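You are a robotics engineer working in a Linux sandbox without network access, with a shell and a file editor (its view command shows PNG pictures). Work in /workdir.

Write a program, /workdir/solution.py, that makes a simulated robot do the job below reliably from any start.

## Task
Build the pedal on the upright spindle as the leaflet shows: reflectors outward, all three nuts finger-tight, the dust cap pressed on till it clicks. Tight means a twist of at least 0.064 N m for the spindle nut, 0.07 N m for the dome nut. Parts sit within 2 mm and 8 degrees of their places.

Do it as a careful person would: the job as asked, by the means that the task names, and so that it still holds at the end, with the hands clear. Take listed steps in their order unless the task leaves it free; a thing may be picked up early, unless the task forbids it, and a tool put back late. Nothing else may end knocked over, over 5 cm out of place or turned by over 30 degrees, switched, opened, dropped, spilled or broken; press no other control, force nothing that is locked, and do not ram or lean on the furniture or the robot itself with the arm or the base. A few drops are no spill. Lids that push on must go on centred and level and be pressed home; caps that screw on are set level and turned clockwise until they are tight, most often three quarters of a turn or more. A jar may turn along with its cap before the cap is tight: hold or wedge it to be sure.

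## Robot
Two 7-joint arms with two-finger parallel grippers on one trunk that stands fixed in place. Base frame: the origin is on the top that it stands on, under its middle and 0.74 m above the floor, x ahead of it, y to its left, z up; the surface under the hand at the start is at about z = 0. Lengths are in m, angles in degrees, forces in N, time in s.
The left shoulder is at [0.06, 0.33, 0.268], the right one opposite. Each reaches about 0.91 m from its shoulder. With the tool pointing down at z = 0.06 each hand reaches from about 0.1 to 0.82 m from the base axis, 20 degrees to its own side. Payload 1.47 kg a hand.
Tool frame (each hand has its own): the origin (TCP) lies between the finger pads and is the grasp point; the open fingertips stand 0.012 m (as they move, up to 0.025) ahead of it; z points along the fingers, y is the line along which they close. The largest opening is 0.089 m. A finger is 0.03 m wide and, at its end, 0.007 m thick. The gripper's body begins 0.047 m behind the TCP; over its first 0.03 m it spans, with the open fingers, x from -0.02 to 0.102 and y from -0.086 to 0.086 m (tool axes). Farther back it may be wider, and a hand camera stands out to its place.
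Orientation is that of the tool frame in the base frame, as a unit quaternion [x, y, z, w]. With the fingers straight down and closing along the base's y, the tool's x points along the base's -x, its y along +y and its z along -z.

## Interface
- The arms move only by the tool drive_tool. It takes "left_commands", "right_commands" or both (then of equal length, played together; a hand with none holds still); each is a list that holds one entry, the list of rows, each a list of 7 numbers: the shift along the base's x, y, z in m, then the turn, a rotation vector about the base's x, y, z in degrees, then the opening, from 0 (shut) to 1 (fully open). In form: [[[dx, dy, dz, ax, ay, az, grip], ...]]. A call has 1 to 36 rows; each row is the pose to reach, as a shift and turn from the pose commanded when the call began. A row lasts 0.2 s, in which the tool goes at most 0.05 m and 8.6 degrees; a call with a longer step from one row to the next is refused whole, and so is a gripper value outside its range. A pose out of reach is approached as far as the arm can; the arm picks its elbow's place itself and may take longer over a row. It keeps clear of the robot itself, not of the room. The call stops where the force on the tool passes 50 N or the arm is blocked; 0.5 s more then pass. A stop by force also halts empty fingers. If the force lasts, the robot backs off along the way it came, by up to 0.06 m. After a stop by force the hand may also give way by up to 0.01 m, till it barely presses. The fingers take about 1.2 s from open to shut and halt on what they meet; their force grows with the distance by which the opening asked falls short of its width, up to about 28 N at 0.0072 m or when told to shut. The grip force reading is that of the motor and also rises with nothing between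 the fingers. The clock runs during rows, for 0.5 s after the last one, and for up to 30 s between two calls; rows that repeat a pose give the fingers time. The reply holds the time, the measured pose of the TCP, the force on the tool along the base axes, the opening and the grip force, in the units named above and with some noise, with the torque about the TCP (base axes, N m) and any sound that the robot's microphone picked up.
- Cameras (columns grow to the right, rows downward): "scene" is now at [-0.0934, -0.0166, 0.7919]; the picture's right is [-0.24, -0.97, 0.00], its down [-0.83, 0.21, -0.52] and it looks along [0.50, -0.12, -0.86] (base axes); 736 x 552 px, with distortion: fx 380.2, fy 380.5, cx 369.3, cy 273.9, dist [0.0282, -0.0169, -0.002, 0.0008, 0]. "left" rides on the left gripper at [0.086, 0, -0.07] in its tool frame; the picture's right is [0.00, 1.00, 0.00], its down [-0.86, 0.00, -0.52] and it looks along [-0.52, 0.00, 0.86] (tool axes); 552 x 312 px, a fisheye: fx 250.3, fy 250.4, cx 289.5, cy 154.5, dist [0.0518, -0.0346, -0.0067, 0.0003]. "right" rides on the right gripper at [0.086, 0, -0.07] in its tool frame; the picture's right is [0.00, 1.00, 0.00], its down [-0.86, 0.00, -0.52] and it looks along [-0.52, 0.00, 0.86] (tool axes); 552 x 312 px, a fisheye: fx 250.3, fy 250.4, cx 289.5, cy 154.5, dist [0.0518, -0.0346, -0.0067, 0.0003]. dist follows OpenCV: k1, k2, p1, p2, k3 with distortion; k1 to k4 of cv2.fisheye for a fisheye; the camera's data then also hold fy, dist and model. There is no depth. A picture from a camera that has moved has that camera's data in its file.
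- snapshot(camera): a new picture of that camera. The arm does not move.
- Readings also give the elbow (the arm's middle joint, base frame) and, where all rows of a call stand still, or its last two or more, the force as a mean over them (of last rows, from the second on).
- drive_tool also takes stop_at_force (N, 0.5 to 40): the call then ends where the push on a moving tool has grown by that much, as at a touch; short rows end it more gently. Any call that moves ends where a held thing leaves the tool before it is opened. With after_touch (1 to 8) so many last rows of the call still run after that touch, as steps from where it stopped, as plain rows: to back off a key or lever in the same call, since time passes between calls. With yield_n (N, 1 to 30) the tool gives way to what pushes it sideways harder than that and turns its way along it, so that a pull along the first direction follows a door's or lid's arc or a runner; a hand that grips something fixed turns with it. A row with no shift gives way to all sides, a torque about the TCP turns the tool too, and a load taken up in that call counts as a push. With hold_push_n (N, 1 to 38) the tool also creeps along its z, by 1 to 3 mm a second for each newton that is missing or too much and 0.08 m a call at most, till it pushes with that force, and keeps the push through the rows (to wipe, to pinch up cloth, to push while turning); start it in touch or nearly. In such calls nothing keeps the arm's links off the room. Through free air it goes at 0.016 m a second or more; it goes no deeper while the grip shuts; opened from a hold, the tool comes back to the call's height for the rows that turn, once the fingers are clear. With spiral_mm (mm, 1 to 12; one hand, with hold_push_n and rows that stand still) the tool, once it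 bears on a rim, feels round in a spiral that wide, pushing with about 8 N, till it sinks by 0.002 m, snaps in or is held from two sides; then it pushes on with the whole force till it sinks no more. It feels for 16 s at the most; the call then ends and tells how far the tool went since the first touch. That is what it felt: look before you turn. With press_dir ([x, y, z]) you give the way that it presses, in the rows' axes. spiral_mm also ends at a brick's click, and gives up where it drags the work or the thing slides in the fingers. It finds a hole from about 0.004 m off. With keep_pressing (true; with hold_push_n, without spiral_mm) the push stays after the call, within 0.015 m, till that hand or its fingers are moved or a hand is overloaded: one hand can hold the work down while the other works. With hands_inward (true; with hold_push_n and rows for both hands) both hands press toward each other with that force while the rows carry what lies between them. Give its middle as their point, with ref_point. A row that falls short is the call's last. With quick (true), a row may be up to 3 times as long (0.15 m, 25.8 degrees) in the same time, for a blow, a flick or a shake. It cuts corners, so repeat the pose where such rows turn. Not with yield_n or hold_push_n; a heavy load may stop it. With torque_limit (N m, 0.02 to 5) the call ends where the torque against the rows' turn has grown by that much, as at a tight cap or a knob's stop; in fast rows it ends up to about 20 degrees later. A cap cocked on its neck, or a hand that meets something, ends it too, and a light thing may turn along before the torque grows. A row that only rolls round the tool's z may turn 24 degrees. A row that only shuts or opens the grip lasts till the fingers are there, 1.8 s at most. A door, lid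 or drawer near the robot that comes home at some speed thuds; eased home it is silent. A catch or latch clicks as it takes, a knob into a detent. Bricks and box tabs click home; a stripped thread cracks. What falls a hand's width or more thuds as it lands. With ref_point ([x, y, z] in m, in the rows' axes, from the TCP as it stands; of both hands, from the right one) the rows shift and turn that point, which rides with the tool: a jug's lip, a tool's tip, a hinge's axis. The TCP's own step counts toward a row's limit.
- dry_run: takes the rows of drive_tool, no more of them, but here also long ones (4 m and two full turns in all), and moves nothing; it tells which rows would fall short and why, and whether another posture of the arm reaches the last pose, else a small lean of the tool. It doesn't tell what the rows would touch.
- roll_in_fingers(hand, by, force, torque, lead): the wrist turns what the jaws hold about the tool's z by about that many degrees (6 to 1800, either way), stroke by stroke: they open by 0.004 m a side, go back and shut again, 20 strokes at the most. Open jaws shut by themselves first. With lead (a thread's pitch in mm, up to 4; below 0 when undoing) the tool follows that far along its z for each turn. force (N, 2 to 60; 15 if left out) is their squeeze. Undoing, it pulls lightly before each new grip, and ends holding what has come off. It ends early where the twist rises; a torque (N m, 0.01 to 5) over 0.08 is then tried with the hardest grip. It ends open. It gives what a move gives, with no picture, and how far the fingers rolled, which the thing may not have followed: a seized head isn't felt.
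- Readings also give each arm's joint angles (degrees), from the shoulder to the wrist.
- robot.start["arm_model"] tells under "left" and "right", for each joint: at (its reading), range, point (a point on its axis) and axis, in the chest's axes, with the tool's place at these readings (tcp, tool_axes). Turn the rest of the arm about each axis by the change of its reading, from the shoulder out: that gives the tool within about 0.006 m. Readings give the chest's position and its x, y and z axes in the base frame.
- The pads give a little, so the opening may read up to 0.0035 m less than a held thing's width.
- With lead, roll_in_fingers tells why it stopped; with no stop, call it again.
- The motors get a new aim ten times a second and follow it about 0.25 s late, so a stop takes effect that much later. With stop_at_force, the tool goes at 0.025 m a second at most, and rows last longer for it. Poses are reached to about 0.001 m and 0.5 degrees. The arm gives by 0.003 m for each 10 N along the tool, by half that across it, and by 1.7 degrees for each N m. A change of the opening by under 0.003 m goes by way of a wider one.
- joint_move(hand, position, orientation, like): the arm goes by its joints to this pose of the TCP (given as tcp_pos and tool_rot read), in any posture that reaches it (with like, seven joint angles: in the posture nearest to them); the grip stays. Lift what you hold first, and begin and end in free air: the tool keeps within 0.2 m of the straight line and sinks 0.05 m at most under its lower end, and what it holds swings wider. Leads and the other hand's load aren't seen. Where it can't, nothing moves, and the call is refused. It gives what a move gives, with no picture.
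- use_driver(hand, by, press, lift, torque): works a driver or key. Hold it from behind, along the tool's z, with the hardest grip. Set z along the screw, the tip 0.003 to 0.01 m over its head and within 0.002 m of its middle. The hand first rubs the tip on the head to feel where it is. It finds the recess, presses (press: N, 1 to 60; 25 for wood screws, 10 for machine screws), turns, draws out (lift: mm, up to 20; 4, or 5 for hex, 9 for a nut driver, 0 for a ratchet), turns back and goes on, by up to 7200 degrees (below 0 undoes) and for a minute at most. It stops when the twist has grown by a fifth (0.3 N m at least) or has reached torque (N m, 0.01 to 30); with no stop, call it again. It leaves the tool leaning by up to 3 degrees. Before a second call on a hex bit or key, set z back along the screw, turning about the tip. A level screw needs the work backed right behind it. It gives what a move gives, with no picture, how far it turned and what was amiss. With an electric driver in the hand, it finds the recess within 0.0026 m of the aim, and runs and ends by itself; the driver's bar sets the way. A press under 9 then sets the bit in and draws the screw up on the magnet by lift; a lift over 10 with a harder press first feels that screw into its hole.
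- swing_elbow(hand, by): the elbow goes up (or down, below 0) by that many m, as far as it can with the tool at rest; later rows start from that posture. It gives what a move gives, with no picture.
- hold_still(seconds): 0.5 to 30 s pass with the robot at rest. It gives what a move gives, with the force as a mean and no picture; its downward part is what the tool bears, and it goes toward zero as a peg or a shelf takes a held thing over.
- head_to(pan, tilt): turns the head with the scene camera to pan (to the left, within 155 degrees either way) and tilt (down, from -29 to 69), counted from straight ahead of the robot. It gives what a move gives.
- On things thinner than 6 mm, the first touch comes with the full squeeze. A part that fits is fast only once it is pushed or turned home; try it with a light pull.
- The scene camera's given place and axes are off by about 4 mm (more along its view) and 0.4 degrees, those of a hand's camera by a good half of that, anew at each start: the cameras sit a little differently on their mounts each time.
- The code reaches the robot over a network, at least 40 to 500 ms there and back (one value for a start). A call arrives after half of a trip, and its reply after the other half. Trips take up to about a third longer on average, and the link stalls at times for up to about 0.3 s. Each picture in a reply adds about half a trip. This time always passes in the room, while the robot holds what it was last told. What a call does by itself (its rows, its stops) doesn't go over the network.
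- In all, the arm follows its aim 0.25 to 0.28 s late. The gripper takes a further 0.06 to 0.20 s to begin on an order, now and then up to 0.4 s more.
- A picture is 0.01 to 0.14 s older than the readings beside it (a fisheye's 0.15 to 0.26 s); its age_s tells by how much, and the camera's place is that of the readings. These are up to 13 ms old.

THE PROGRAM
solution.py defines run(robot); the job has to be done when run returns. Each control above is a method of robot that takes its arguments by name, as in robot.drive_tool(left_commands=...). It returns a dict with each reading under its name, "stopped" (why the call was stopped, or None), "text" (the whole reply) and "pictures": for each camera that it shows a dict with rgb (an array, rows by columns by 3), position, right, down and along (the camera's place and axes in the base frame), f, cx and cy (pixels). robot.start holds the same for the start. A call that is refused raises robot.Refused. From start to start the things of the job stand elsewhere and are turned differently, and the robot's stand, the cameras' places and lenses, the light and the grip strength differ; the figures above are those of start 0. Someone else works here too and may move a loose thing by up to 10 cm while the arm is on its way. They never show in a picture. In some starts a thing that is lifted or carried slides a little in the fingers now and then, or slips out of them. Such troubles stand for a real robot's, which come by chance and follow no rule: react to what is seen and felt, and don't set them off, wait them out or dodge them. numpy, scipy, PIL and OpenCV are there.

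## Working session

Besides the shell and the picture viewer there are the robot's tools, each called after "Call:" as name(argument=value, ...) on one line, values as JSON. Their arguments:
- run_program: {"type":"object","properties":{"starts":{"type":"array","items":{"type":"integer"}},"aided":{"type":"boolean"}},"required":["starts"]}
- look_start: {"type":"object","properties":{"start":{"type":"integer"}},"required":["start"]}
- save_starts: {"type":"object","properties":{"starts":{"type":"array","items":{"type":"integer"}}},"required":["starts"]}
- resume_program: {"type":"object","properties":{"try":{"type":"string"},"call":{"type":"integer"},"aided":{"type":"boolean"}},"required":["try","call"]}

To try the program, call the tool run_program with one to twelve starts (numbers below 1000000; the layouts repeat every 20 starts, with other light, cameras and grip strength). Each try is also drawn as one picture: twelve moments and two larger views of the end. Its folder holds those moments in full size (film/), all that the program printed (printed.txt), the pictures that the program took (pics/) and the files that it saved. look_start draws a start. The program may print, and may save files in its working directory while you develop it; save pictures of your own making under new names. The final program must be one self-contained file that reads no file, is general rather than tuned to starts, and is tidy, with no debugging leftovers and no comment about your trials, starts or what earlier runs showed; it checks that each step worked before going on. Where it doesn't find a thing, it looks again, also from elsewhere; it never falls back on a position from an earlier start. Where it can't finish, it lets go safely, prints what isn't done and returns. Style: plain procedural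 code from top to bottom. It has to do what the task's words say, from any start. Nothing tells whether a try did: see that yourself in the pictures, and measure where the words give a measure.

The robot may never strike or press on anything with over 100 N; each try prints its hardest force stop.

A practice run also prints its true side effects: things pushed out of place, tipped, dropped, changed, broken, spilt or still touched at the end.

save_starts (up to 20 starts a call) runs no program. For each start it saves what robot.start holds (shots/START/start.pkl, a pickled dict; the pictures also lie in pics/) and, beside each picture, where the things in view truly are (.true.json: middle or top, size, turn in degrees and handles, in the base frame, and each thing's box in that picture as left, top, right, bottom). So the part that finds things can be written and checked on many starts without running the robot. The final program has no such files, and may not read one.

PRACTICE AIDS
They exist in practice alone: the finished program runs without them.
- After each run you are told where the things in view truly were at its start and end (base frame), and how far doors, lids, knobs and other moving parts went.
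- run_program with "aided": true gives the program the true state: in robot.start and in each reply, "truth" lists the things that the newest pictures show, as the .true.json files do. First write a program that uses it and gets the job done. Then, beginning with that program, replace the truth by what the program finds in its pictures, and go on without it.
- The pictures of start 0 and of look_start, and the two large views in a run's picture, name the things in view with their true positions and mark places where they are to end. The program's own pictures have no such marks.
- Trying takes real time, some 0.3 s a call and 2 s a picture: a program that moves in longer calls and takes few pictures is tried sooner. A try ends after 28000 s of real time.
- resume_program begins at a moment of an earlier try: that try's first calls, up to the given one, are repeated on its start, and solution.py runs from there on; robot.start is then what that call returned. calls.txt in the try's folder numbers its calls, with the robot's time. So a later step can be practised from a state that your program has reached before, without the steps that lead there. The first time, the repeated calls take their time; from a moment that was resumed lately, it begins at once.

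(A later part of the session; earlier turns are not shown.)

Call:
run_program(starts=[15,2,8,10], aided=true)

```text
start 15: the program ran to its end; ended at 252 s after 177 calls; force stops 0; side effects: none; picture: runs/025_start15/film.png
truly, at the start (base frame, m): large bearing middle [0.286, 0.109, 0.025], turned -90.0 degrees; pedal barrel middle [0.45, -0.059, 0.042], turned 79.0 degrees; small bearing middle [0.286, 0.041, 0.025], turned -90.0 degrees; brass washer middle [0.346, 0.109, 0.023], turned -90.0 degrees; pedal end plate middle [0.227, -0.254, 0.019], turned -70.0 degrees; rubber tread middle [0.42, -0.263, 0.031], turned 137.0 degrees; amber reflector middle [0.289, -0.266, 0.041], turned 20.0 degrees; rubber tread middle [0.41, -0.355, 0.031], turned 154.0 degrees; amber reflector middle [0.267, -0.206, 0.041], turned 20.0 degrees; spindle nut middle [0.346, 0.041, 0.025], turned -90.0 degrees; dust cap middle [0.157, 0.031, 0.01], turned 78.0 degrees; dome nut middle [0.374, -0.028, 0.006], turned -4.0 degrees; spoke guard middle [0.451, 0.21, 0.077], turned -90.0 degrees; shiny twenty-eight-tooth sprocket middle [0.403, 0.21, 0.065], turned -90.0 degrees; shiny twenty-tooth sprocket middle [0.306, 0.21, 0.049], turned -90.0 degrees; shiny sixteen-tooth sprocket middle [0.354, 0.21, 0.041], turned -90.0 degrees
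truly, at the end (base frame, m): large bearing middle [0.286, 0.109, 0.025], turned -90.0 degrees; pedal barrel middle [0.45, -0.059, 0.042], turned 79.0 degrees; small bearing middle [0.286, 0.041, 0.025], turned -90.0 degrees; brass washer middle [0.346, 0.109, 0.023], turned -90.0 degrees; pedal end plate middle [0.227, -0.254, 0.019], turned -70.0 degrees; rubber tread middle [0.42, -0.263, 0.031], turned 137.0 degrees; amber reflector middle [0.289, -0.266, 0.041], turned 20.0 degrees; rubber tread middle [0.41, -0.355, 0.031], turned 154.0 degrees; amber reflector middle [0.267, -0.206, 0.041], turned 20.0 degrees; spindle nut middle [0.346, 0.041, 0.025], turned -90.0 degrees; dust cap middle [0.157, 0.031, 0.01], turned 78.0 degrees; dome nut middle [0.374, -0.027, 0.006], turned 13.0 degrees; dome nut middle [0.502, -0.059, 0.007], turned 104.0 degrees; peg board middle [0.358, 0.075, 0.019], turned -90.0 degrees; spoke guard middle [0.451, 0.21, 0.077], turned -90.0 degrees; shiny twenty-eight-tooth sprocket middle [0.403, 0.21, 0.065], turned -90.0 degrees
176 Trying again: the hand fell short.
222 Trying again: the fingers missed the dome nut.
222 Trying again: the robot refused a call (row 2 steps farther than a row can; nothing moved).
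225 Trying again: the robot refused a call (row 2 steps farther than a row can; nothing moved).
228 Trying again: the robot refused a call (row 2 steps farther than a row can; nothing moved).
231 Trying again: the robot refused a call (row 2 steps farther than a row can; nothing moved).
235 Trying again: the robot refused a call (row 2 steps farther than a row can; nothing moved).
238 Trying again: the robot refused a call (row 2 steps farther than a row can; nothing moved).
241 Trying again: the robot refused a call (row 2 steps farther than a row can; nothing moved).
244 Not done: large bearing, barrel, small bearing, washer, spindle nut, tread, tread, reflector, reflector, end plate, dome nut, dome nut, dust cap, because the large bearing could not be fitted.
252 END real 270 cpu 68

start 2: the program ran to its end; ended at 2050 s after 1353 calls; force stops 0; side effects: none; picture: runs/025_start2/film.png
truly, at the start (base frame, m): large bearing middle [0.233, -0.06, 0.025], turned -84.0 degrees; pedal barrel middle [0.427, -0.255, 0.042], turned 81.0 degrees; small bearing middle [0.24, -0.128, 0.025], turned -84.0 degrees; brass washer middle [0.293, -0.054, 0.023], turned -84.0 degrees; pedal end plate middle [0.274, -0.386, 0.019], turned -90.0 degrees; rubber tread middle [0.128, -0.441, 0.031], turned 73.0 degrees; amber reflector middle [0.328, -0.418, 0.041], turned 0.0 degrees; rubber tread middle [0.365, -0.266, 0.031], turned -23.0 degrees; amber reflector middle [0.328, -0.354, 0.041], turned 0.0 degrees; spindle nut middle [0.3, -0.122, 0.025], turned -84.0 degrees; dust cap middle [0.125, -0.077, 0.01], turned -81.0 degrees; dome nut middle [0.19, -0.275, 0.007], turned -63.0 degrees; dome nut middle [0.304, -0.263, 0.013], turned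 100.0 degrees; spoke guard middle [0.401, 0.06, 0.077], turned -90.0 degrees; shiny twenty-eight-tooth sprocket middle [0.353, 0.06, 0.065], turned -90.0 degrees; peg board middle [0.306, -0.386, 0.012], turned -90.0 degrees
truly, at the end (base frame, m): large bearing middle [0.298, -0.23, 0.039], turned -136.0 degrees; pedal barrel middle [0.298, -0.229, 0.078], turned 90.0 degrees; small bearing middle [0.298, -0.23, 0.118], turned -123.0 degrees; pedal end plate middle [0.299, -0.229, 0.109], turned -90.0 degrees; rubber tread middle [0.299, -0.2, 0.077], turned 90.0 degrees; amber reflector middle [0.299, -0.267, 0.076], turned 90.0 degrees; rubber tread middle [0.298, -0.258, 0.077], turned -90.0 degrees; amber reflector middle [0.298, -0.191, 0.076], turned 90.0 degrees; dust cap middle [0.299, -0.229, 0.127], turned 43.0 degrees; dome nut middle [0.299, -0.2, 0.117], turned 16.0 degrees; dome nut middle [0.298, -0.258, 0.117], turned -162.0 degrees; peg board middle [0.31, -0.088, 0.019], turned -84.0 degrees; peg board middle [0.306, -0.386, 0.012], turned -90.0 degrees; peg board middle [0.303, 0.438, 0.015], turned -90.0 degrees; leaflet middle [0.568, -0.15, 0.133], turned -92.0 degrees; lockring middle [0.203, 0.35, 0.007], turned -90.0 degrees
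381 Trying again: the fingers missed the small bearing.
814 Trying again: the tread sticks on its way down.
1932 Trying again: the dust cap doesn't go over the spindle nut.
2044 The pedal is built.
2050 END real 2018 cpu 130

start 8: the program ran to its end; ended at 1834 s after 1542 calls; force stops 0; side effects: none; picture: runs/025_start8/film.png
truly, at the start (base frame, m): large bearing middle [0.312, 0.047, 0.025], turned -91.0 degrees; pedal barrel middle [0.473, -0.026, 0.052], turned 59.0 degrees; small bearing middle [0.311, -0.021, 0.025], turned -91.0 degrees; brass washer middle [0.372, 0.045, 0.023], turned -91.0 degrees; pedal end plate middle [0.317, -0.257, 0.019], turned -108.0 degrees; rubber tread middle [0.426, -0.136, 0.031], turned 162.0 degrees; amber reflector middle [0.359, -0.304, 0.041], turned -18.0 degrees; rubber tread middle [0.488, -0.291, 0.012], turned -8.0 degrees; amber reflector middle [0.379, -0.243, 0.041], turned -18.0 degrees; spindle nut middle [0.371, -0.023, 0.025], turned -91.0 degrees; dust cap middle [0.241, -0.128, 0.01], turned 140.0 degrees; dome nut middle [0.186, -0.092, 0.007], turned 100.0 degrees; dome nut middle [0.487, -0.201, 0.007], turned 167.0 degrees; spoke guard middle [0.451, 0.16, 0.077], turned -90.0 degrees; peg board middle [0.348, -0.267, 0.012], turned -108.0 degrees; shiny twenty-eight-tooth sprocket middle [0.403, 0.16, 0.065], turned -90.0 degrees
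truly, at the end (base frame, m): large bearing middle [0.348, -0.129, 0.039], turned -102.0 degrees; pedal barrel middle [0.348, -0.129, 0.078], turned 90.0 degrees; small bearing middle [0.348, -0.13, 0.118], turned -101.0 degrees; brass washer middle [0.278, 0.011, 0.001], turned -91.0 degrees; pedal end plate middle [0.317, -0.257, 0.019], turned -108.0 degrees; rubber tread middle [0.426, -0.136, 0.031], turned 162.0 degrees; amber reflector middle [0.359, -0.304, 0.041], turned -18.0 degrees; rubber tread middle [0.488, -0.291, 0.012], turned -8.0 degrees; amber reflector middle [0.379, -0.243, 0.041], turned -18.0 degrees; spindle nut middle [0.373, -0.022, 0.025], turned -91.0 degrees; dust cap middle [0.241, -0.128, 0.01], turned 140.0 degrees; dome nut middle [0.186, -0.092, 0.007], turned 100.0 degrees; dome nut middle [0.487, -0.201, 0.007], turned 167.0 degrees; shiny twenty-tooth sprocket middle [0.306, 0.16, 0.049], turned -90.0 degrees; shiny twenty-eight-tooth sprocket middle [0.403, 0.16, 0.065], turned -90.0 degrees; shiny sixteen-tooth sprocket middle [0.354, 0.16, 0.041], turned -90.0 degrees
394 Trying again: the fingers missed the washer.
435 Trying again: the fingers missed the washer.
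470 Trying again: the fingers missed the washer.
502 Trying again: the washer slipped out of the fingers.
625 Trying again: a finger met something beside the washer.
695 Trying again: the fingers missed the washer.
729 Trying again: the washer slipped out of the fingers.
862 Trying again: the fingers missed the washer.
895 Trying again: the fingers missed the washer.
960 Trying again: the fingers missed the washer.
995 Trying again: the fingers missed the washer.
1066 Trying again: the washer slipped out of the fingers.
1205 Trying again: the fingers missed the washer.
1236 Trying again: the fingers missed the washer.
1300 Trying again: the fingers missed the washer.
1334 Trying again: the fingers missed the washer.
1367 Trying again: the fingers missed the washer.
1430 Trying again: the fingers missed the washer.
1463 Trying again: the fingers missed the washer.
1463 Trying again: the washer could not be picked up.
1498 Trying again: the fingers missed the washer.
1562 Trying again: the fingers missed the washer.
1630 Trying again: the fingers missed the washer.
1695 Trying again: the fingers missed the washer.
1761 Trying again: the fingers missed the washer.
1824 Trying again: the washer slipped out of the fingers.
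1831 Not done: washer, spindle nut, tread, tread, reflector, reflector, end plate, dome nut, dome nut, dust cap, because the hand fell short.
1834 END real 1491 cpu 158

start 10: the program ran to its end; ended at 586 s after 390 calls; force stops 0; side effects: none; picture: runs/025_start10/film.png
truly, at the start (base frame, m): large bearing middle [0.095, 0.058, 0.025], turned -80.0 degrees; pedal barrel middle [0.339, 0.019, 0.042], turned 35.0 degrees; small bearing middle [0.108, -0.009, 0.025], turned -80.0 degrees; brass washer middle [0.154, 0.069, 0.023], turned -80.0 degrees; pedal end plate middle [0.221, -0.277, 0.019], turned -91.0 degrees; rubber tread middle [0.386, -0.08, 0.031], turned -107.0 degrees; amber reflector middle [0.274, -0.31, 0.041], turned -1.0 degrees; rubber tread middle [0.073, -0.189, 0.031], turned 9.0 degrees; amber reflector middle [0.275, -0.246, 0.041], turned -1.0 degrees; spindle nut middle [0.167, 0.002, 0.025], turned -80.0 degrees; dust cap middle [0.333, -0.09, 0.01], turned -53.0 degrees; dome nut middle [0.147, -0.099, 0.007], turned 155.0 degrees; dome nut middle [0.392, -0.128, 0.007], turned -121.0 degrees; spoke guard middle [0.351, 0.21, 0.077], turned -90.0 degrees; shiny twenty-eight-tooth sprocket middle [0.303, 0.21, 0.065], turned -90.0 degrees; leaflet middle [0.53, -0.056, 0.133], turned -92.0 degrees
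truly, at the end (base frame, m): large bearing middle [0.248, -0.08, 0.039], turned -98.0 degrees; pedal barrel middle [0.393, -0.071, 0.026], turned 16.0 degrees; small bearing middle [0.108, -0.009, 0.025], turned -80.0 degrees; brass washer middle [0.154, 0.069, 0.023], turned -80.0 degrees; pedal end plate middle [0.221, -0.277, 0.019], turned -91.0 degrees; rubber tread middle [0.393, -0.13, 0.018], turned -107.0 degrees; amber reflector middle [0.274, -0.31, 0.041], turned -1.0 degrees; rubber tread middle [0.073, -0.189, 0.031], turned 9.0 degrees; amber reflector middle [0.275, -0.246, 0.041], turned -1.0 degrees; spindle nut middle [0.167, 0.002, 0.025], turned -80.0 degrees; dust cap middle [0.333, -0.09, 0.01], turned -53.0 degrees; dome nut middle [0.147, -0.099, 0.007], turned 155.0 degrees; peg board middle [0.172, 0.038, 0.019], turned -80.0 degrees; sprocket spacer middle [0.221, 0.332, 0.027], turned -90.0 degrees; sprocket spacer middle [0.285, 0.332, 0.027], turned -90.0 degrees; leaflet middle [0.53, -0.056, 0.133], turned -92.0 degrees
234 Trying again: the barrel slipped out of the fingers.
536 Trying again: a barrel was not found.
579 Not done: barrel, small bearing, washer, spindle nut, tread, tread, reflector, reflector, end plate, dome nut, dome nut, dust cap, because a barrel was not found.
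586 END real 578 cpu 180
```

```bash
cd /workdir; cut -c1-230 runs/025_start15/log.txt | sed -n 3,36p
```

```text
 112.0  end plate 226 -254 1.08 ; barrel 450 -58 1.15 ; tread 420 -262 1.12 ; tread 409 -355 1.00 ; dust cap 156 31 1.11 ; reflector 266 -205 1.05 ; reflector 288 -266 1.00 ; small bearing 285 41 1.12 ; large bearing 286 108 0.99 
 112.0  clear_round_spindle
 155.5    close dome nut views 21 n 3  [374.  -30.4   6.5] yaw 28  tilt 0 match 1.10 true-bel [ 0.   2.4 -0.5] yaw -4.0 tilt 90
 155.5    grip None
 155.5    grip yaw -107 lean -15 point [-7.  0. 20.] roll -30 clear [3, 6]
 171.6      >  {'stop_at_force': 2} row 9 force b  z 28.2 side [-0.4  0. ] F [-0.3, -0.8, 0.1] T [0.01, 0.03, 0.01] gap 21.2 
 173.4      shut gap 0.0 z 33.5  15.9
 176.2    TROUBLE the hand fell short
 176.2   PRINT Trying again: the hand fell short.
 203.0    close dome nut views 25 n 6  [374.5 -29.3   8.2] yaw 22  tilt 8 match 1.40 true-bel [ 0.5  1.3 -2.2] yaw -9.0 tilt 90
 203.0    grip None
 203.0    grip yaw -68 lean -9 point [-12.   0.  20.] roll -66 clear [2, 6]
 217.4      >  {'stop_at_force': 2} row 8 force b  z 29.0 side [0.5 0.7] F [-1.2, 0.3, 1.2] T [0.01, 0.01, -0.01] gap 20.9 
 219.2      shut gap 0.0 z 33.2  16.2
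 222.2    TROUBLE the fingers missed the dome nut
 222.2   PRINT Trying again: the fingers missed the dome nut.
 222.2    TROUBLE the robot refused a call (row 2 steps farther than a row can; nothing moved)
 222.2  PRINT Trying again: the robot refused a call (row 2 steps farther than a row can; nothing moved).
 222.2  free_hand
 225.3  clear_round_spindle
 225.3    TROUBLE the robot refused a call (row 2 steps farther than a row can; nothing moved)
 225.3  PRINT Trying again: the robot refused a call (row 2 steps farther than a row can; nothing moved).
 225.3  free_hand
 228.4  clear_round_spindle
 228.4    TROUBLE the robot refused a call (row 2 steps farther than a row can; nothing moved)
 228.4  PRINT Trying again: the robot refused a call (row 2 steps farther than a row can; nothing moved).
 228.4  free_hand
 231.3  clear_round_spindle
 231.3    TROUBLE the robot refused a call (row 2 steps farther than a row can; nothing moved)
 231.3  PRINT Trying again: the robot refused a call (row 2 steps farther than a row can; nothing moved).
 231.3  free_hand
 234.6  clear_round_spindle
 234.6    TROUBLE the robot refused a call (row 2 steps farther than a row can; nothing moved)
 234.6  PRINT Trying again: the robot refused a call (row 2 steps farther than a row can; nothing moved).
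```

```bash
cd /workdir; cut -c1-230 runs/025_start8/log.txt | grep -v dry | awk '($1>360 && $1<905)' | cut -c1-220; grep -h "shut gap" runs/025_start2/log.txt runs/025_start8/log.txt | head -24
```

```text
 364.4   seat view 46 small bearing THERE pedal 89.8 [0.2 1.2] match 0.73 tone 1.94 raised -1.1 turned 0.1 off [-0.7  1. ] true-bel [ 0.9 -0.4  1.1] yaw -101.0 tilt 0
 364.4  fit_washer
 379.1    close washer views 48 n 3  [372.   45.3  22.9] yaw 2  tilt 0 match 1.37 true-bel [ 0.  -0.3  0.1] yaw -91.0 tilt 0
 379.1    grip yaw -268 lean -0 point [ 0.   0.  21.7] roll 104 clear [5, 6]
 390.9      shut gap 0.0 z 49.4  21.7
 393.6    TROUBLE the fingers missed the washer
 393.6   PRINT Trying again: the fingers missed the washer.
 406.6    close washer views 52 n 3  [373.2  45.2  22.9] yaw -7  tilt 0 match 1.42 true-bel [-0.2 -0.2  0.1] yaw -91.0 tilt 0
 406.6    grip yaw -262 lean -0 point [ 0.   0.  21.7] roll 114 clear [5, 6]
 432.8      shut gap 0.0 z 49.3  22.2
 435.1    TROUBLE the fingers missed the washer
 435.1   PRINT Trying again: the fingers missed the washer.
 447.7    close washer views 56 n 3  [372.8  45.5  22.9] yaw -6  tilt 0 match 1.36 true-bel [0.2 0.5 0.1] yaw -92.0 tilt 0
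 447.7    grip yaw 84 lean -0 point [ 0.   0.  21.7] roll 130 clear [5, 6]
 467.3      shut gap 0.2 z 49.3  21.9
 469.6    TROUBLE the fingers missed the washer
 469.6   PRINT Trying again: the fingers missed the washer.
 483.3    close washer views 60 n 3  [373.8  45.5  22.9] yaw 0  tilt 0 match 1.23 true-bel [0.2 0.5 0.1] yaw -97.0 tilt 0
 483.3    grip yaw -270 lean -0 point [ 0.   0.  21.7] roll 123 clear [5, 6]
 499.1      shut gap 15.1 z 46.8  27.6
 502.4       >  {} row 1 (right hand): the held thing left the tool; the commanded pose is now the measured o  z 71.2 side [0.1 0. ] F [-0.1, 0.1, -0.4] T [-0.03, 0.03, 0.0] gap 0.2 foot [374.1  45.5  46.4] true-bel [-23
 502.4     TROUBLE the washer slipped out of the fingers
 502.4  PRINT Trying again: the washer slipped out of the fingers.
 502.4  free_hand
 504.8  take_stock
 584.7  mount [-0.8  1.7 -2.5] offset [-0.4 -0.5  0.2] stand [ 347.9 -130.1    0. ] yaw 0.0 leaflets 3 real 504 cpu 77
 584.7  end plate 317 -257 1.07 ; tread 426 -135 1.02 ; tread 488 -291 1.06 L; dust cap 241 -127 1.01 ; reflector 378 -243 1.17 ; reflector 358 -304 1.03 ; spindle nut 370 -22 1.04 ; dome nut 486 -201 0.96 ; dome nut 185
 584.7  fit_washer
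 610.9    close washer views 79 n 3  [350.8  45.6  10.9] yaw -3  tilt 0 match 1.34 true-bel [0.2 0.4 0.1] yaw -78.0 tilt 180
 610.9    grip None
 610.9    grip None
 610.9    grip None
 610.9    grip yaw 42 lean -0 point [-12.    0.   21.7] roll 164 clear [1, 6]
 623.8      >  {'stop_at_force': 5} row 8 force b  z 47.0 side [ 0.1 -0.3] F [0.1, 0.0, 1.0] T [-0.01, 0.04, -0.01] gap 24.2 
 624.8    TROUBLE a finger met something beside the washer
 624.8   PRINT Trying again: a finger met something beside the washer.
 638.1    close washer views 83 n 3  [351.2  46.5  10.9] yaw -3  tilt 0 match 1.29 true-bel [ 0.8 -0.5  0.1] yaw -79.0 tilt 180
 638.1    grip None
 638.1    grip None
 638.1    grip None
 638.1    grip None
 638.1   drag
 655.6      >  {'stop_at_force': 3} row 19 force   z 39.8 side [0.7 0.1] F [0.5, -0.4, 0.2] T [-0.01, 0.0, -0.01] gap 0.0 
 658.0      >  {'stop_at_force': 6} row 7 force b  z 39.8 side [ -7.3 -13.4] F [0.2, -0.7, 3.8] T [0.02, -0.02, 0.0] gap 0.0 
 676.2    close washer views 86 n 3  [346.   35.8  10.9] yaw 0  tilt 0 match 1.25 true-bel [0.  0.2 0.1] yaw -78.0 tilt 180
 676.2    grip None
 676.2    grip yaw 75 lean -0 point [-12.    0.   21.7] roll 121 clear [3, 6]
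 689.5      >  {'stop_at_force': 2} row 7 force b  z 35.1 side [-1.   0.4] F [0.7, -0.7, 0.5] T [0.01, 0.01, 0.02] gap 23.8 
 692.9      >  {'hold_push_n': 3}   z 36.0 side [0.5 0.5] F [1.5, 0.9, 2.6] T [0.0, 0.0, 0.01] gap 0.0 
 692.9      shut gap 0.0 z 36.0  21.5
 695.3    TROUBLE the fingers missed the washer
 695.3   PRINT Trying again: the fingers missed the washer.
 707.2    close washer views 90 n 3  [340.9  37.2  10.9] yaw -2  tilt 0 match 1.39 true-bel [ 0.1 -0.2  0.1] yaw -79.0 tilt 180
 707.2    grip None
 707.2    grip yaw 88 lean 0 point [-12.    0.   21.7] roll 143 clear [3, 6]
 723.1      >  {'stop_at_force': 2} row 10 force   z 35.3 side [0.1 0.1] F [-0.9, -0.1, 0.2] T [-0.02, -0.03, 0.0] gap 24.2 
 726.2      >  {'hold_push_n': 3}   z 35.2 side [ 0.8 -0.1] F [0.9, -0.7, 2.4] T [0.02, -0.07, -0.01] gap 14.5 
 726.2      shut gap 14.5 z 35.2  28.1
 728.6    TROUBLE the washer slipped out of the fingers
 728.6  PRINT Trying again: the washer slipped out of the fingers.
 728.6  free_hand
 730.9  take_stock
 814.4  mount [-0.8  1.7 -2.5] offset [-0.4 -0.5  0.2] stand [ 347.9 -130.1    0. ] yaw 0.0 leaflets 3 real 669 cpu 99
 814.4  end plate 317 -257 1.07 ; tread 426 -135 1.02 ; tread 488 -291 1.06 L; dust cap 241 -127 1.01 ; reflector 378 -243 1.17 ; reflector 358 -304 1.03 ; spindle nut 370 -22 1.04 ; dome nut 486 -201 0.96 ; dome nut 185
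 814.4  fit_washer
 841.6    close washer views 109 n 3  [337.1  36.5  10.9] yaw 4  tilt 0 match 1.29 true-bel [-0.1  0.5  0.1] yaw -91.0 tilt 180
 841.6    grip yaw -221 lean 0 point [ 0.   0.  21.7] roll 70 clear [2, 6]
 855.9      >  {'stop_at_force': 2} row 6 force b  z 35.0 side [-1.1  0.2] F [-0.4, -0.1, 0.5] T [-0.02, -0.02, -0.02] gap 24.3 
 859.1      >  {'hold_push_n': 3}   z 36.0 side [ 0.4 -0.6] F [-1.1, -0.2, 3.6] T [0.02, 0.02, 0.01] gap 0.1 
 859.1      shut gap 0.1 z 36.0  22.3
 861.5    TROUBLE the fingers missed the washer
 861.5   PRINT Trying again: the fingers missed the washer.
 876.0    close washer views 113 n 3  [336.2  35.7  10.9] yaw -3  tilt 0 match 1.27 true-bel [-0.2  0.3  0.1] yaw -93.0 tilt 180
 876.0    grip yaw -213 lean 0 point [ 0.   0.  21.7] roll 65 clear [2, 6]
 889.6      >  {'stop_at_force': 2} row 5 force b  z 35.0 side [-1.2  0.5] F [-0.8, 0.6, -0.5] T [-0.01, 0.0, -0.02] gap 24.1 
 892.9      >  {'hold_push_n': 3} row 9 (right hand): the held thing left the tool; the commanded pose is now the measured o  z 35.9 side [ 0.5 -0.2] F [-0.4, -0.5, 1.1] T [-0.04, -0.02, -0.01] gap 0.0 
 892.9      shut gap 0.0 z 35.9 stopped in row 9 (right hand): the held thing left the tool; the commanded pose is now the measured one 22.6
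 895.2    TROUBLE the fingers missed the washer
 895.2   PRINT Trying again: the fingers missed the washer.
 168.3      shut gap 11.3 z 32.8  20.8
 241.6      shut gap 22.4 z 47.2  20.5
 309.6      shut gap 20.8 z 75.2  21.5
 378.2      shut gap 0.0 z 51.3  15.1
 400.1      shut gap 16.3 z 48.3  20.4
 467.8      shut gap 15.3 z 45.0  20.8
 524.9      shut gap 12.7 z 48.7  21.1
 762.2      shut gap 24.1 z 66.3  20.9
 856.3      shut gap 24.0 z 64.2  20.6
 895.0      shut gap 24.0 z 65.8  21.3
 962.5      shut gap 24.2 z 66.2  20.7
1037.1      shut gap 3.2 z 80.8  18.2
1104.6      shut gap 2.7 z 82.1  18.2
1275.8      shut gap 28.8 z 41.7  20.8
1363.9      shut gap 11.1 z 29.4  20.4
1403.2      shut gap 12.9 z 27.4  20.6
1659.2      shut gap 12.6 z 27.5  21.0
1918.9      shut gap 25.4 z 30.8  21.6
1986.4      shut gap 25.4 z 31.3  20.4
 165.3      shut gap 22.1 z 47.3  27.3
 230.6      shut gap 20.7 z 87.1  27.8
 318.8      shut gap 16.4 z 48.9  27.7
 390.9      shut gap 0.0 z 49.4  21.7
 432.8      shut gap 0.0 z 49.3  22.2
```

```bash
cd /workdir; cut -c1-230 runs/025_start2/log.txt | grep -v dry | awk '($1>350 && $1<415) || ($1>735 && $1<900) || ($1>1870)' | cut -c1-220
```

```text
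 354.1   seat view 49 barrel THERE pedal 92.5 [-0.5  0.1] match 0.99 tone 1.19 raised -0.2 turned 0.0 off [-0.  0.] true-bel [0.2 0.7 0.5] yaw 93.0 tilt 0
 354.1  fit_small_bearing
 365.8    close small bearing views 51 n 3  [ 240.2 -127.9   24.5] yaw 2  tilt 0 match 1.01 true-bel [-0.2 -0.1  0.5] yaw -84.0 tilt 0
 365.8    grip yaw -148 lean -0 point [ 0.   0.  21.9] roll 23 clear [6, 6]
 378.2      shut gap 0.0 z 51.3  15.1
 380.7    TROUBLE the fingers missed the small bearing
 380.7   PRINT Trying again: the fingers missed the small bearing.
 391.2    close small bearing views 55 n 3  [ 242.1 -130.5   24.5] yaw -5  tilt 0 match 1.10 true-bel [-0.1  0.5  0.5] yaw -87.0 tilt 0
 391.2    grip yaw 85 lean -0 point [ 0.   0.  21.9] roll 136 clear [6, 6]
 400.1      shut gap 16.3 z 48.3  20.4
 403.1      held view 59 0.44 d [-0.1 -0.  -0.1] rot [ 0. -0. -0.] foot [ 242.  -130.8   47.5] true-bel [-0.   0.8  0. ] yaw -87.0 tilt 0
 403.1    picked gap 16.3 lean [0. 0.] foot [ 242.  -130.8   47.5] true-bel [-0.   0.8  0. ] yaw -87.0 tilt 0
 406.9     held view 60 0.34 d [-0.1 -0.1 -0.1] rot [ 0. -0. -0.] foot [ 299.2 -231.6  154.3] true-bel [-0.1  0.6  0.2] yaw -114.0 tilt 1
 409.0     held view 61 0.35 d [-0. -0. -0.] rot [ 0. -0. -0.] foot [ 298.9 -230.4  138.1] true-bel [ 0.1  0.4 -0.6] yaw -114.0 tilt 1
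 739.9   seat view 80 spindle nut THERE pedal 92.2 [-0.5  0. ] match 0.89 tone 1.75 raised 0.1 turned 10.9 off [ 0.2 -0.4] true-bel [-0.1  0.3  0.1] yaw -107.0 tilt 0
 739.9  fit_tread
 751.7    close tread views 82 n 3  [ 365.5 -266.2   31. ] yaw -23  tilt 0 match 1.06 true-bel [-0.5  0.2 -0. ] yaw -23.0 tilt 0
 751.7    grip yaw -203 lean 0 point [ 0.   0.  13.8] roll 19 clear [6, 6]
 762.2      shut gap 24.1 z 66.3  20.9
 765.1      held view 86 0.51 d [-0.2  0.2 -0. ] rot [ 0.  -0.2  0.3] foot [ 365.7 -265.7   20.7] true-bel [0.2 0.7 0.3] yaw -23.0 tilt 0
 765.1    picked gap 24.1 lean [-0. -0.] foot [ 365.7 -265.7   20.7] true-bel [0.2 0.7 0.3] yaw -23.0 tilt 0
 771.1     held view 87 0.47 d [-0.7 -0.2 -0.2] rot [ 0.1 -0.5 -0.1] foot [ 297.  -202.   153.3] true-bel [-0.  -0.3 -0.3] yaw 92.0 tilt 0
 773.5     held view 88 0.48 d [-0.1  0.2 -0.1] rot [-0.1  0.   0.3] foot [ 297.1 -200.6  125.3] true-bel [ 0.   0.5 -0.3] yaw 93.0 tilt 0
 780.3    in [ 0.3  1.  -5.8] foot [ 296.9 -200.5  111.7] true-bel [-1.   0.6  0.3] yaw 93.0 tilt 1
 781.5      >  {'stop_at_force': 5} row 3 force b  z 175.9 side [ 0.  -0.1] F [-0.9, 0.1, 0.8] T [-0.03, 0.01, 0.05] gap 24.1 foot [ 296.9 -200.6  109.9] true-bel [0.  0.7 0.1] yaw 93.0 tilt 1
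 784.9      >  {'stop_at_force': 5} row 3 force b  z 175.9 side [ 0.7 -0.1] F [-0.2, -0.6, 0.4] T [0.03, 0.0, -0.02] gap 24.1 foot [ 297.6 -200.4  109.9] true-bel [-0.6 -0.4  0.1] yaw 93.0 tilt 1
 788.2      >  {'stop_at_force': 5} row 3 force b  z 176.0 side [0.  0.6] F [0.2, 0.4, 1.7] T [0.01, -0.01, -0.02] gap 24.1 foot [ 297.7 -200.4  110. ] true-bel [-0.7  0.4  0. ] yaw 93.0 tilt 1
 791.6      >  {'stop_at_force': 5} row 3 force b  z 176.1 side [0.9 0.2] F [0.2, 0.1, 0.4] T [0.04, -0.02, 0.01] gap 24.1 foot [ 297.9 -201.   110.1] true-bel [-0.9  0.1 -0.1] yaw 93.0 tilt 1
 794.9      >  {'stop_at_force': 5} row 3 force b  z 176.0 side [0.8 0. ] F [-0.1, 1.6, 1.6] T [0.0, 0.04, -0.03] gap 24.1 foot [ 297.4 -200.7  110. ] true-bel [-0.4 -0.2  0. ] yaw 93.0 tilt 1
 798.2      >  {'stop_at_force': 5} row 3 force b  z 175.5 side [0.3 0.5] F [-0.5, 0.6, 2.9] T [0.02, -0.01, 0.0] gap 24.1 foot [ 297.8 -200.3  109.5] true-bel [0.3 0.4 0.5] yaw 93.0 tilt 1
 801.6      >  {'stop_at_force': 5} row 3 force b  z 175.8 side [0.5 0.9] F [-0.6, -0.9, 1.6] T [0.0, 0.02, 0.01] gap 24.1 foot [ 297.9 -200.4  109.8] true-bel [0.2 0.4 0.2] yaw 93.0 tilt 1
 804.9      >  {'stop_at_force': 5} row 3 force b  z 176.0 side [1.2 0.5] F [0.2, 0.3, 1.1] T [0.01, 0.05, 0.0] gap 24.1 foot [ 298.2 -200.5  110. ] true-bel [-0.1 -0.4  0. ] yaw 93.0 tilt 1
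 808.2      >  {'stop_at_force': 5} row 3 force b  z 176.1 side [0.1 0.1] F [1.4, 0.8, 0.6] T [0.01, 0.0, 0.04] gap 24.1 foot [ 297.1 -200.9  110.1] true-bel [-0.1 -0.2 -0.1] yaw 93.0 tilt 0
 811.6      >  {'stop_at_force': 5} row 3 force b  z 176.0 side [0.7 0. ] F [-0.3, 1.3, 1.9] T [0.02, 0.0, 0.02] gap 24.1 foot [ 298.  -201.1  110. ] true-bel [0.1 0.  0. ] yaw 93.0 tilt 1
 813.6    TROUBLE the tread sticks on its way down
 813.6  PRINT Trying again: the tread sticks on its way down.
 813.6  free_hand
 815.9   put_down
 822.3      held view 89 0.51 d [ 0.1 -0.2 -0.1] rot [ 0.1  0.2 -0.1] foot [ 148.2 -163.    18.8] true-bel [-0.4 -0.1  0.2] yaw 121.0 tilt 1
 826.6      >  {'stop_at_force': 2.5} row 7 force b  z 66.5 side [-0.6  0.4] F [-0.1, 0.5, -0.1] T [-0.05, 0.01, 0.01] gap 24.1 foot [ 148.1 -164.1    0.5] true-bel [-0.2  0.  -0.5] yaw 121.0 tilt 1
 829.1  fit_tread
 842.7    close tread views 90 n 3  [ 128.1 -441.2   31. ] yaw 73  tilt 0 match 1.11 true-bel [-0.1  0.2  0. ] yaw 73.0 tilt 0
 842.7    grip None
 842.7    grip yaw -197 lean -30 point [ 0.   0.  13.8] roll -1 clear [6, 6]
 856.3      shut gap 24.0 z 64.2  20.6
 859.3      held view 94 0.60 d [-0.1  0.2  0. ] rot [-0.  -0.1  0.1] foot [ 127.2 -442.    21.3] true-bel [-0.2 -0.1 -0.3] yaw 73.0 tilt 0
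 859.3    picked gap 24.0 lean [-0.  0.] foot [ 127.2 -442.    21.3] true-bel [-0.2 -0.1 -0.3] yaw 73.0 tilt 0
 859.3   put_down 0.0
 866.8      held view 95 0.53 d [-0.5  0.2  0. ] rot [ 0.  -0.3  0.1] foot [ 409.3 -229.    20.3] true-bel [-0.4  0.8 -0.3] yaw 150.0 tilt 0
 871.7      >  {'stop_at_force': 2.5} row 10 force   z 64.2 side [0.1 0.3] F [-0.3, 0.4, 0.9] T [0.01, -0.01, 0.0] gap 24.0 foot [ 408.6 -227.5    0.2] true-bel [ 0.3  0.3 -0.2] yaw 150.0 tilt 0
 885.1    close tread views 96 n 3  [ 408.6 -227.8   31. ] yaw 150  tilt 0 match 1.00 true-bel [-0.6  0.8  0. ] yaw 150.0 tilt 0
 885.1    grip yaw -30 lean -0 point [ 0.   0.  13.8] roll -80 clear [5, 6]
 895.0      shut gap 24.0 z 65.8  21.3
 898.0      held view 100 0.55 d [-0.1  0.1 -0.1] rot [-0.1  0.  -0. ] foot [ 409.1 -228.4   21.3] true-bel [-0.   0.6 -0.3] yaw 150.0 tilt 1
 898.0    picked gap 24.0 lean [0. 0.] foot [ 409.1 -228.4   21.3] true-bel [-0.   0.6 -0.3] yaw 150.0 tilt 1
1872.0      >  {'hold_push_n': 3}   z 147.5 side [-0.1  0.4] F [-0.3, -1.4, 3.0] T [0.0, 0.01, -0.01] gap 0.0 
1873.5    pushed -1.7
1873.5   seat view 192 dome nut THERE pedal 78.5 [0.9 1. ] match 0.00 tone 1.61 raised -1.7 turned 0.0 off [ 0. -0.] true-bel [-0.3  0.   1. ] yaw -173.0 tilt 0
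1873.5  fit_dust_cap
1908.4    close dust cap views 194 n 6  [124.8 -77.1   9.7] yaw -2  tilt 0 match 1.00 true-bel [0.2 0.1 0.3] yaw -81.0 tilt 0
1908.4    grip yaw -212 lean -15 point [ 0.   0.  18.2] roll 127 clear [6, 6]
1918.9      shut gap 25.4 z 30.8  21.6
1921.8      held view 201 0.56 d [-0.   0.1 -0. ] rot [-0. -0.  0.] foot [123.8 -77.1  20. ] true-bel [0.2 0.1 0.2] yaw -81.0 tilt 0
1921.8    picked gap 25.4 lean [ 0. -0.] foot [123.8 -77.1  20. ] true-bel [0.2 0.1 0.2] yaw -81.0 tilt 0
1926.7     held view 202 0.47 d [-0.2 -0.1 -0.2] rot [ 0. -0. -0.] foot [ 299.  -230.5  153.1] true-bel [0.1 0.6 0.2] yaw -151.0 tilt 0
1928.9     held view 203 0.39 d [ 0. -0. -0.] rot [-0.  0.  0.] foot [ 299.4 -229.2  139.1] true-bel [-0.3  0.3  0.1] yaw -151.0 tilt 0
1932.2     >  {'stop_at_force': 3} row 7 force b  z 155.8 side [ 0.  -0.8] F [0.1, 0.2, 0.6] T [0.0, 0.03, 0.01] gap 25.4 foot [ 300.2 -228.8  125.3] true-bel [-0.1 -0.1 -0.1] yaw -151.0 tilt 0
1932.2   TROUBLE the dust cap doesn't go over the spindle nut
1932.2  PRINT Trying again: the dust cap doesn't go over the spindle nut.
1932.2  free_hand
1933.8   put_down
1945.5      held view 204 0.59 d [-0.2  0.2 -0.2] rot [-0.  -0.1  0. ] foot [ 132.3 -154.4   21.2] true-bel [-0.3 -0.6 -0.9] yaw -17.0 tilt 0
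1950.1      >  {'stop_at_force': 2.5} row 9 force b  z 30.8 side [ 0.1 -0.1] F [0.5, -0.1, -0.1] T [0.0, 0.03, 0.01] gap 25.4 foot [ 133.3 -152.9    0.5] true-bel [-0.3 -0.1 -0.2] yaw -17.0 tilt 0
1952.5  fit_dust_cap
1975.7    close dust cap views 205 n 6  [ 133.4 -153.2    9.8] yaw -1  tilt 0 match 0.98 true-bel [-0.4  0.2  0.2] yaw -17.0 tilt 0
1975.7    grip yaw -151 lean 0 point [ 0.   0.  18.2] roll 80 clear [6, 6]
1986.4      shut gap 25.4 z 31.3  20.4
1989.4      held view 212 0.47 d [-0.   0.2 -0. ] rot [-0.  0.  0.] foot [ 133.4 -153.9   19.4] true-bel [-0.4 -0.1 -0.2] yaw -17.0 tilt 0
1989.4    picked gap 25.4 lean [-0. -0.] foot [ 133.4 -153.9   19.4] true-bel [-0.4 -0.1 -0.2] yaw -17.0 tilt 0
1993.7     held view 213 0.41 d [-0.1 -0.1 -0.2] rot [ 0.  -0.1 -0. ] foot [ 299.4 -231.9  151.8] true-bel [-0.4 -0.1 -0.5] yaw 32.0 tilt 0
1995.9     held view 214 0.41 d [-0.1  0.1 -0.1] rot [-0. -0.  0.] foot [ 297.9 -230.8  137.8] true-bel [0.1 0.8 0.4] yaw 32.0 tilt 0
2003.8      >  {'stop_at_force': 4} row 13 force   z 148.1 side [0.5 0. ] F [-0.4, -1.0, 1.0] T [0.02, 0.02, -0.01] gap 25.4 foot [ 298.5 -229.1  117.1] true-bel [0.4 0.1 0.1] yaw 32.0 tilt 0
2003.8    in [-0.6  0.5 -2.4] foot [ 298.5 -229.1  117.1] true-bel [0.4 0.1 0.1] yaw 32.0 tilt 0
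2006.6   mend_dust_cap
2006.6    push_down
2012.1       >  {'stop_at_force': 4} row 9 force b  z 161.0 side [-0.6 -0.3] F [-0.9, -0.4, 0.1] T [0.03, -0.04, -0.02] gap 0.0 
2014.8       >  {'hold_push_n': 20}  {'heard': 'snap'} z 159.9 side [ 1.3 -0.5] F [-4.1, -3.5, 19.4] T [-0.15, 0.09, -0.01] gap 0.0 
2016.0     pushed -0.6
2022.6   seat view 215 dust cap THERE pedal 78.5 [0.6 1. ] match 0.74 tone 1.80 raised 0.5 turned -13.1 off [-0.1  0.1] true-bel [0.3 0.6 0.7] yaw 32.0 tilt 0
2022.6  square_pedal
2022.6   turn_by 11.409651085031314
2044.5    seat view 217 end plate THERE pedal 89.5 [0.4 1.1] match 0.76 tone 1.34 raised -0.8 turned 0.3 off [ 0. -0.] true-bel [0.3 0.5 0. ] yaw -90.0 tilt 0
2044.5  PRINT The pedal is built.
2049.6  PRINT END real 2018 cpu 130
```

```bash
cd /workdir; ls runs/025_start8 | grep -v view | head; awk '$0 ~ /./' runs/025_start8/calls.txt | sed -n 1,5p | cut -c1-200; grep -n " 3[89][0-9]\.[0-9]\| 49[0-9]\.[0-9]" runs/025_start8/calls.txt | cut -c1-220 | head -50
```

```text
calls.txt
film
film.png
log.txt
maps021.pkl
maps079.pkl
maps109.pkl
maps158.pkl
pics
printed.txt
1 3.7 s drive_tool
2 4.6 s drive_tool
3 6.2 s drive_tool
4 7.1 s drive_tool
5 7.3 s snapshot
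269:269 380.1 s dry_run
270:270 381.3 s drive_tool
271:271 383.3 s drive_tool
272:272 384.3 s drive_tool
273:273 384.5 s snapshot
274:274 385.7 s drive_tool
275:275 387.2 s drive_tool
276:276 388.1 s drive_tool
277:277 389.1 s drive_tool
278:278 390.9 s drive_tool
279:279 392.6 s drive_tool
280:280 393.6 s drive_tool
281:281 394.1 s dry_run
282:282 395.7 s drive_tool
283:283 396.7 s drive_tool
284:284 396.9 s snapshot
285:285 397.4 s dry_run
359:359 491.5 s drive_tool
360:360 492.5 s drive_tool
361:361 492.7 s snapshot
362:362 493.9 s drive_tool
363:363 495.4 s drive_tool
364:364 496.4 s drive_tool
365:365 497.3 s drive_tool
366:366 499.1 s drive_tool
```

```bash
cd /workdir; grep -h "held thing left\|slipped\|SLIDE" runs/0{18,19,20,21,23,25}_*/log.txt | cut -c1-210 | head -30; echo; cut -c1-230 runs/025_start10/log.txt | grep -v dry | awk '$1>215' | cut -c1-330 | head -30; python3 dev/sum.py 021_start0 021_start1 021_start4 021_start6 023_start15 023_start8 025_start2 025_start10| grep -o ".*SLIDE[^ ]*.\{40\}" 
```

```text
 334.0      >  {} row 3 (right hand): the held thing left the tool; the commanded pose is now the measured o  z 151.7 side [-1.5 -1.5] F [-0.7, 0.7, 0.0] T [0.03, -0.01, 0.0] gap 9.6 
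1322.0     >  {'torque_limit': 0.12, 'hold_push_n': 2} row 4 (right hand): the held thing left the tool; the commanded pose is now the measured o  z 147.4 side [3.2 3.4] F [-0.8, 0.6, 0.0] T [0.0, 0.03, 0.0] ga
1327.9     >  {'torque_limit': 0.12, 'hold_push_n': 2} row 7 (right hand): the held thing left the tool; the commanded pose is now the measured o  z 147.5 side [4.8 2.4] F [-0.6, -0.6, 0.7] T [0.05, 0.01, -0.02
1334.2     >  {'torque_limit': 0.12, 'hold_push_n': 2} row 6 (right hand): the held thing left the tool; the commanded pose is now the measured o  z 147.4 side [4.7 2.7] F [-0.8, -1.2, 1.1] T [-0.02, -0.02, 0.0
1340.8     >  {'torque_limit': 0.12} row 8 (right hand): the held thing left the tool; the commanded pose is now the measured o  z 147.4 side [7.6 3.8] F [-0.7, -0.6, 0.4] T [0.02, -0.01, 0.0] gap 0.1 
1347.3     >  {'torque_limit': 0.12} row 9 (right hand): the held thing left the tool; the commanded pose is now the measured o  z 147.4 side [10.5  3.8] F [-0.4, 0.0, 1.5] T [-0.02, 0.02, 0.01] gap 0.1 
1354.0     >  {'torque_limit': 0.12} row 8 (right hand): the held thing left the tool; the commanded pose is now the measured o  z 147.7 side [9.2 3.8] F [0.0, -0.8, 0.9] T [-0.01, -0.01, -0.01] gap 0.0 
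1366.2     >  {'torque_limit': 0.12} row 12 (right hand): the held thing left the tool; the commanded pose is now the measured   z 147.4 side [6.4 3.8] F [-0.2, -0.8, 0.7] T [-0.01, -0.04, -0.01] gap 0.2 
1377.7     >  {'torque_limit': 0.12} row 12 (right hand): the held thing left the tool; the commanded pose is now the measured   z 147.2 side [6.8 4.1] F [0.2, 0.8, 1.2] T [-0.02, -0.03, 0.0] gap 0.0 
1388.9     >  {'torque_limit': 0.12} row 7 (right hand): the held thing left the tool; the commanded pose is now the measured o  z 147.4 side [3.4 3. ] F [1.3, -0.6, 2.4] T [-0.04, -0.03, 0.0] gap 0.1 
1392.7     >  {} row 6 (right hand): the held thing left the tool; the commanded pose is now the measured o  z 143.6 side [-5.  -2.5] F [-0.4, -0.2, 0.6] T [0.02, -0.02, 0.03] gap 0.1 
 166.3    TROUBLE the barrel slipped out of the fingers
 166.3  PRINT Not done: large bearing, barrel, small bearing, washer, spindle nut, tread, tread, reflector, reflector, end plate, dome nut, dome nut, dust cap, because the barrel slipped out of the fingers.
1226.4     >  {} row 15 (right hand): the held thing left the tool; the commanded pose is now the measured  {'heard': 'thud'} z 223.2 side [-29.6 181.9] F [-1.5, 0.6, -0.8] T [-0.03, -0.11, 0.01] gap 0.1 foot [
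1226.4   TROUBLE the reflector slipped out of the fingers
1226.4  PRINT Trying again: the reflector slipped out of the fingers.
 233.9     >  {} row 7 (right hand): the held thing left the tool; the commanded pose is now the measured o  z 230.1 side [-30.5 -32.1] F [-0.4, 0.1, -0.1] T [0.01, 0.01, -0.02] gap 0.1 foot [308.7 -13.3 153.8]
 233.9   TROUBLE the barrel slipped out of the fingers
 233.9  PRINT Trying again: the barrel slipped out of the fingers.
 502.4       >  {} row 1 (right hand): the held thing left the tool; the commanded pose is now the measured o  z 71.2 side [0.1 0. ] F [-0.1, 0.1, -0.4] T [-0.03, 0.03, 0.0] gap 0.2 foot [374.1  45.5  46.4] tru
 502.4     TROUBLE the washer slipped out of the fingers
 502.4  PRINT Trying again: the washer slipped out of the fingers.
 728.6    TROUBLE the washer slipped out of the fingers
 728.6  PRINT Trying again: the washer slipped out of the fingers.
 892.9      >  {'hold_push_n': 3} row 9 (right hand): the held thing left the tool; the commanded pose is now the measured o  z 35.9 side [ 0.5 -0.2] F [-0.4, -0.5, 1.1] T [-0.04, -0.02, -0.01] gap 0.0 
 892.9      shut gap 0.0 z 35.9 stopped in row 9 (right hand): the held thing left the tool; the commanded pose is now the measured one 22.6
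1066.4    TROUBLE the washer slipped out of the fingers
1066.4  PRINT Trying again: the washer slipped out of the fingers.
1692.7      >  {'hold_push_n': 3} row 8 (right hand): the held thing left the tool; the commanded pose is now the measured o  z 36.0 side [-0.5 -0.4] F [0.0, -0.6, 1.3] T [0.0, 0.04, 0.02] gap 0.0 
1692.7      shut gap 0.0 z 36.0 stopped in row 8 (right hand): the held thing left the tool; the commanded pose is now the measured one 21.7

 227.8      shut gap 21.0 z 76.2  20.1
 231.1      held view 34 0.61 d [-0.2  0.2  0.1] rot [-0.2 -0.2  0. ] foot [338.6  18.5  20.5] true-bel [ 0.4  0.3 -0.2] yaw 35.0 tilt 0
 231.1    picked gap 21.0 lean [0. 0.] foot [338.6  18.5  20.5] true-bel [ 0.4  0.3 -0.2] yaw 35.0 tilt 0
 233.9     >  {} row 7 (right hand): the held thing left the tool; the commanded pose is now the measured o  z 230.1 side [-30.5 -32.1] F [-0.4, 0.1, -0.1] T [0.01, 0.01, -0.02] gap 0.1 foot [308.7 -13.3 153.8] true-bel [  84.6  -
 233.9   TROUBLE the barrel slipped out of the fingers
 233.9  PRINT Trying again: the barrel slipped out of the fingers.
 233.9  free_hand
 235.9  take_stock
 310.4  mount [ 1.6  1.7 -1.2] offset [-0.5 -0.5  0.4] stand [248. -80.   0.] yaw -0.0 leaflets 2 real 363 cpu 114
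 310.4  end plate 220 -277 1.06 ; tread 73 -189 0.90 ; dust cap 332 -90 1.11 ; reflector 274 -310 0.98 ; reflector 275 -246 1.01 ; washer 154 69 1.08 ; spindle nut 166 2 1.01 ; dome nut 149 -99 0.73 L; tread 392 -130 0.68 L; small
 352.1   seat view 50 barrel ABSENT pedal -30.0 [-1.2 -0.4] match -0.00 tone 1.93 raised 1.0 turned -0.5 off [-0.1  0.3] true-bel [146.    8.9 -52.8] yaw 16.0 tilt 72
 367.7   seat view 52 barrel ABSENT pedal 42.6 [ 1.3 -0.5] match 0.03 tone 1.93 raised -0.9 turned -0.0 off [-0.  -0.2] true-bel [143.6   9.5 -50.8] yaw 16.0 tilt 72
 367.7  fit_barrel
 367.7   search
 367.7    take_stock
 437.6    mount [ 1.6  1.7 -1.2] offset [-0.5 -0.5  0.4] stand [248. -80.   0.] yaw -0.0 leaflets 2 real 482 cpu 159
 437.6    end plate 220 -277 1.06 ; tread 73 -189 0.90 ; dust cap 332 -90 1.11 ; reflector 274 -310 0.98 ; reflector 275 -246 1.01 ; washer 154 69 1.08 ; spindle nut 166 2 1.01 ; dome nut 149 -99 0.73 L; tread 392 -130 0.68 L; sma
 535.6    TROUBLE a barrel was not found
 535.6  PRINT Trying again: a barrel was not found.
 535.6  free_hand
 563.4   seat view 81 barrel ABSENT pedal 115.5 [ 0.5 -1.6] match 0.10 tone 1.93 raised -0.4 turned -0.0 off [-0.2  0.1] true-bel [144.8  10.4 -51.3] yaw 16.0 tilt 72
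 579.4   seat view 83 barrel ABSENT pedal 115.0 [0.6 0.3] match 0.05 tone 1.93 raised 2.2 turned -0.3 off [0.2 0. ] true-bel [144.9   8.6 -54. ] yaw 16.0 tilt 72
 579.4  PRINT Not done: barrel, small bearing, washer, spindle nut, tread, tread, reflector, reflector, end plate, dome nut, dome nut, dust cap, because a barrel was not found.
 579.4  free_hand
 586.2  PRINT END real 578 cpu 180
568 tread: SLIDE[-2.9, 0.1, 2.3][0.1, -3.5, -0.1] in0 sl4 [tre
579 tread: close:L put_down search close:L put_down search close:L put_down search close:NOT search close:L put_down search close:L put_down SLIDE[2.4, -0.1, -1.5][0.0, -6.5, -0.1] search in0
509 spindle_nut: SLIDE[-0.1, -0.2, 2.5][0.0, -0.4, 0.0] !the spindle
279 barrel: SLIDE[-0.0, -0.2, 2.1][0.0, -0.1, -1.5] in0 sl3 [bagrep: runs/018_*/log.txt: No such file or directory
grep: runs/019_*/log.txt: No such file or directory
grep: runs/020_*/log.txt: No such file or directory
```

```bash
cd /workdir; for f in runs/0{19,20,21,23,25}_*/log.txt; do awk -v f=$f '/fit_tread/{t=1;s=""} /^ *[0-9.]+ +in /{if(t)i=1} /stop_at_force.: 5/{if(t&&i){match($0,/foot \[[^]]*\]/); x=substr($0,RSTART,RLENGTH); n=split(x,a," +"); s=s" "a[n]}} /slid |TROUBLE/{if(t&&i){print f,s; t=0;i=0}}' $f; done
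```

```text
runs/021_start0/log.txt  109.6] 109.3] 109.4] 66.7]
runs/021_start0/log.txt 
runs/021_start1/log.txt  109.6] 109.9] 110.1]
runs/021_start1/log.txt  109.7] 109.7]
runs/021_start6/log.txt  ]
runs/021_start6/log.txt 
runs/023_start15/log.txt  110.1]
runs/023_start15/log.txt  109.1] 109.9]
runs/023_start16/log.txt  48.5]
runs/023_start16/log.txt  109.7] 52.3]
runs/023_start2/log.txt 
runs/025_start2/log.txt  109.9] 109.9] ] 110.1] ] 109.5] 109.8] ] 110.1] ]
runs/025_start2/log.txt  48.8]
runs/025_start2/log.txt awk: fatal: cannot open file `runs/019_*/log.txt' for reading: No such file or directory
awk: fatal: cannot open file `runs/020_*/log.txt' for reading: No such file or directory
```

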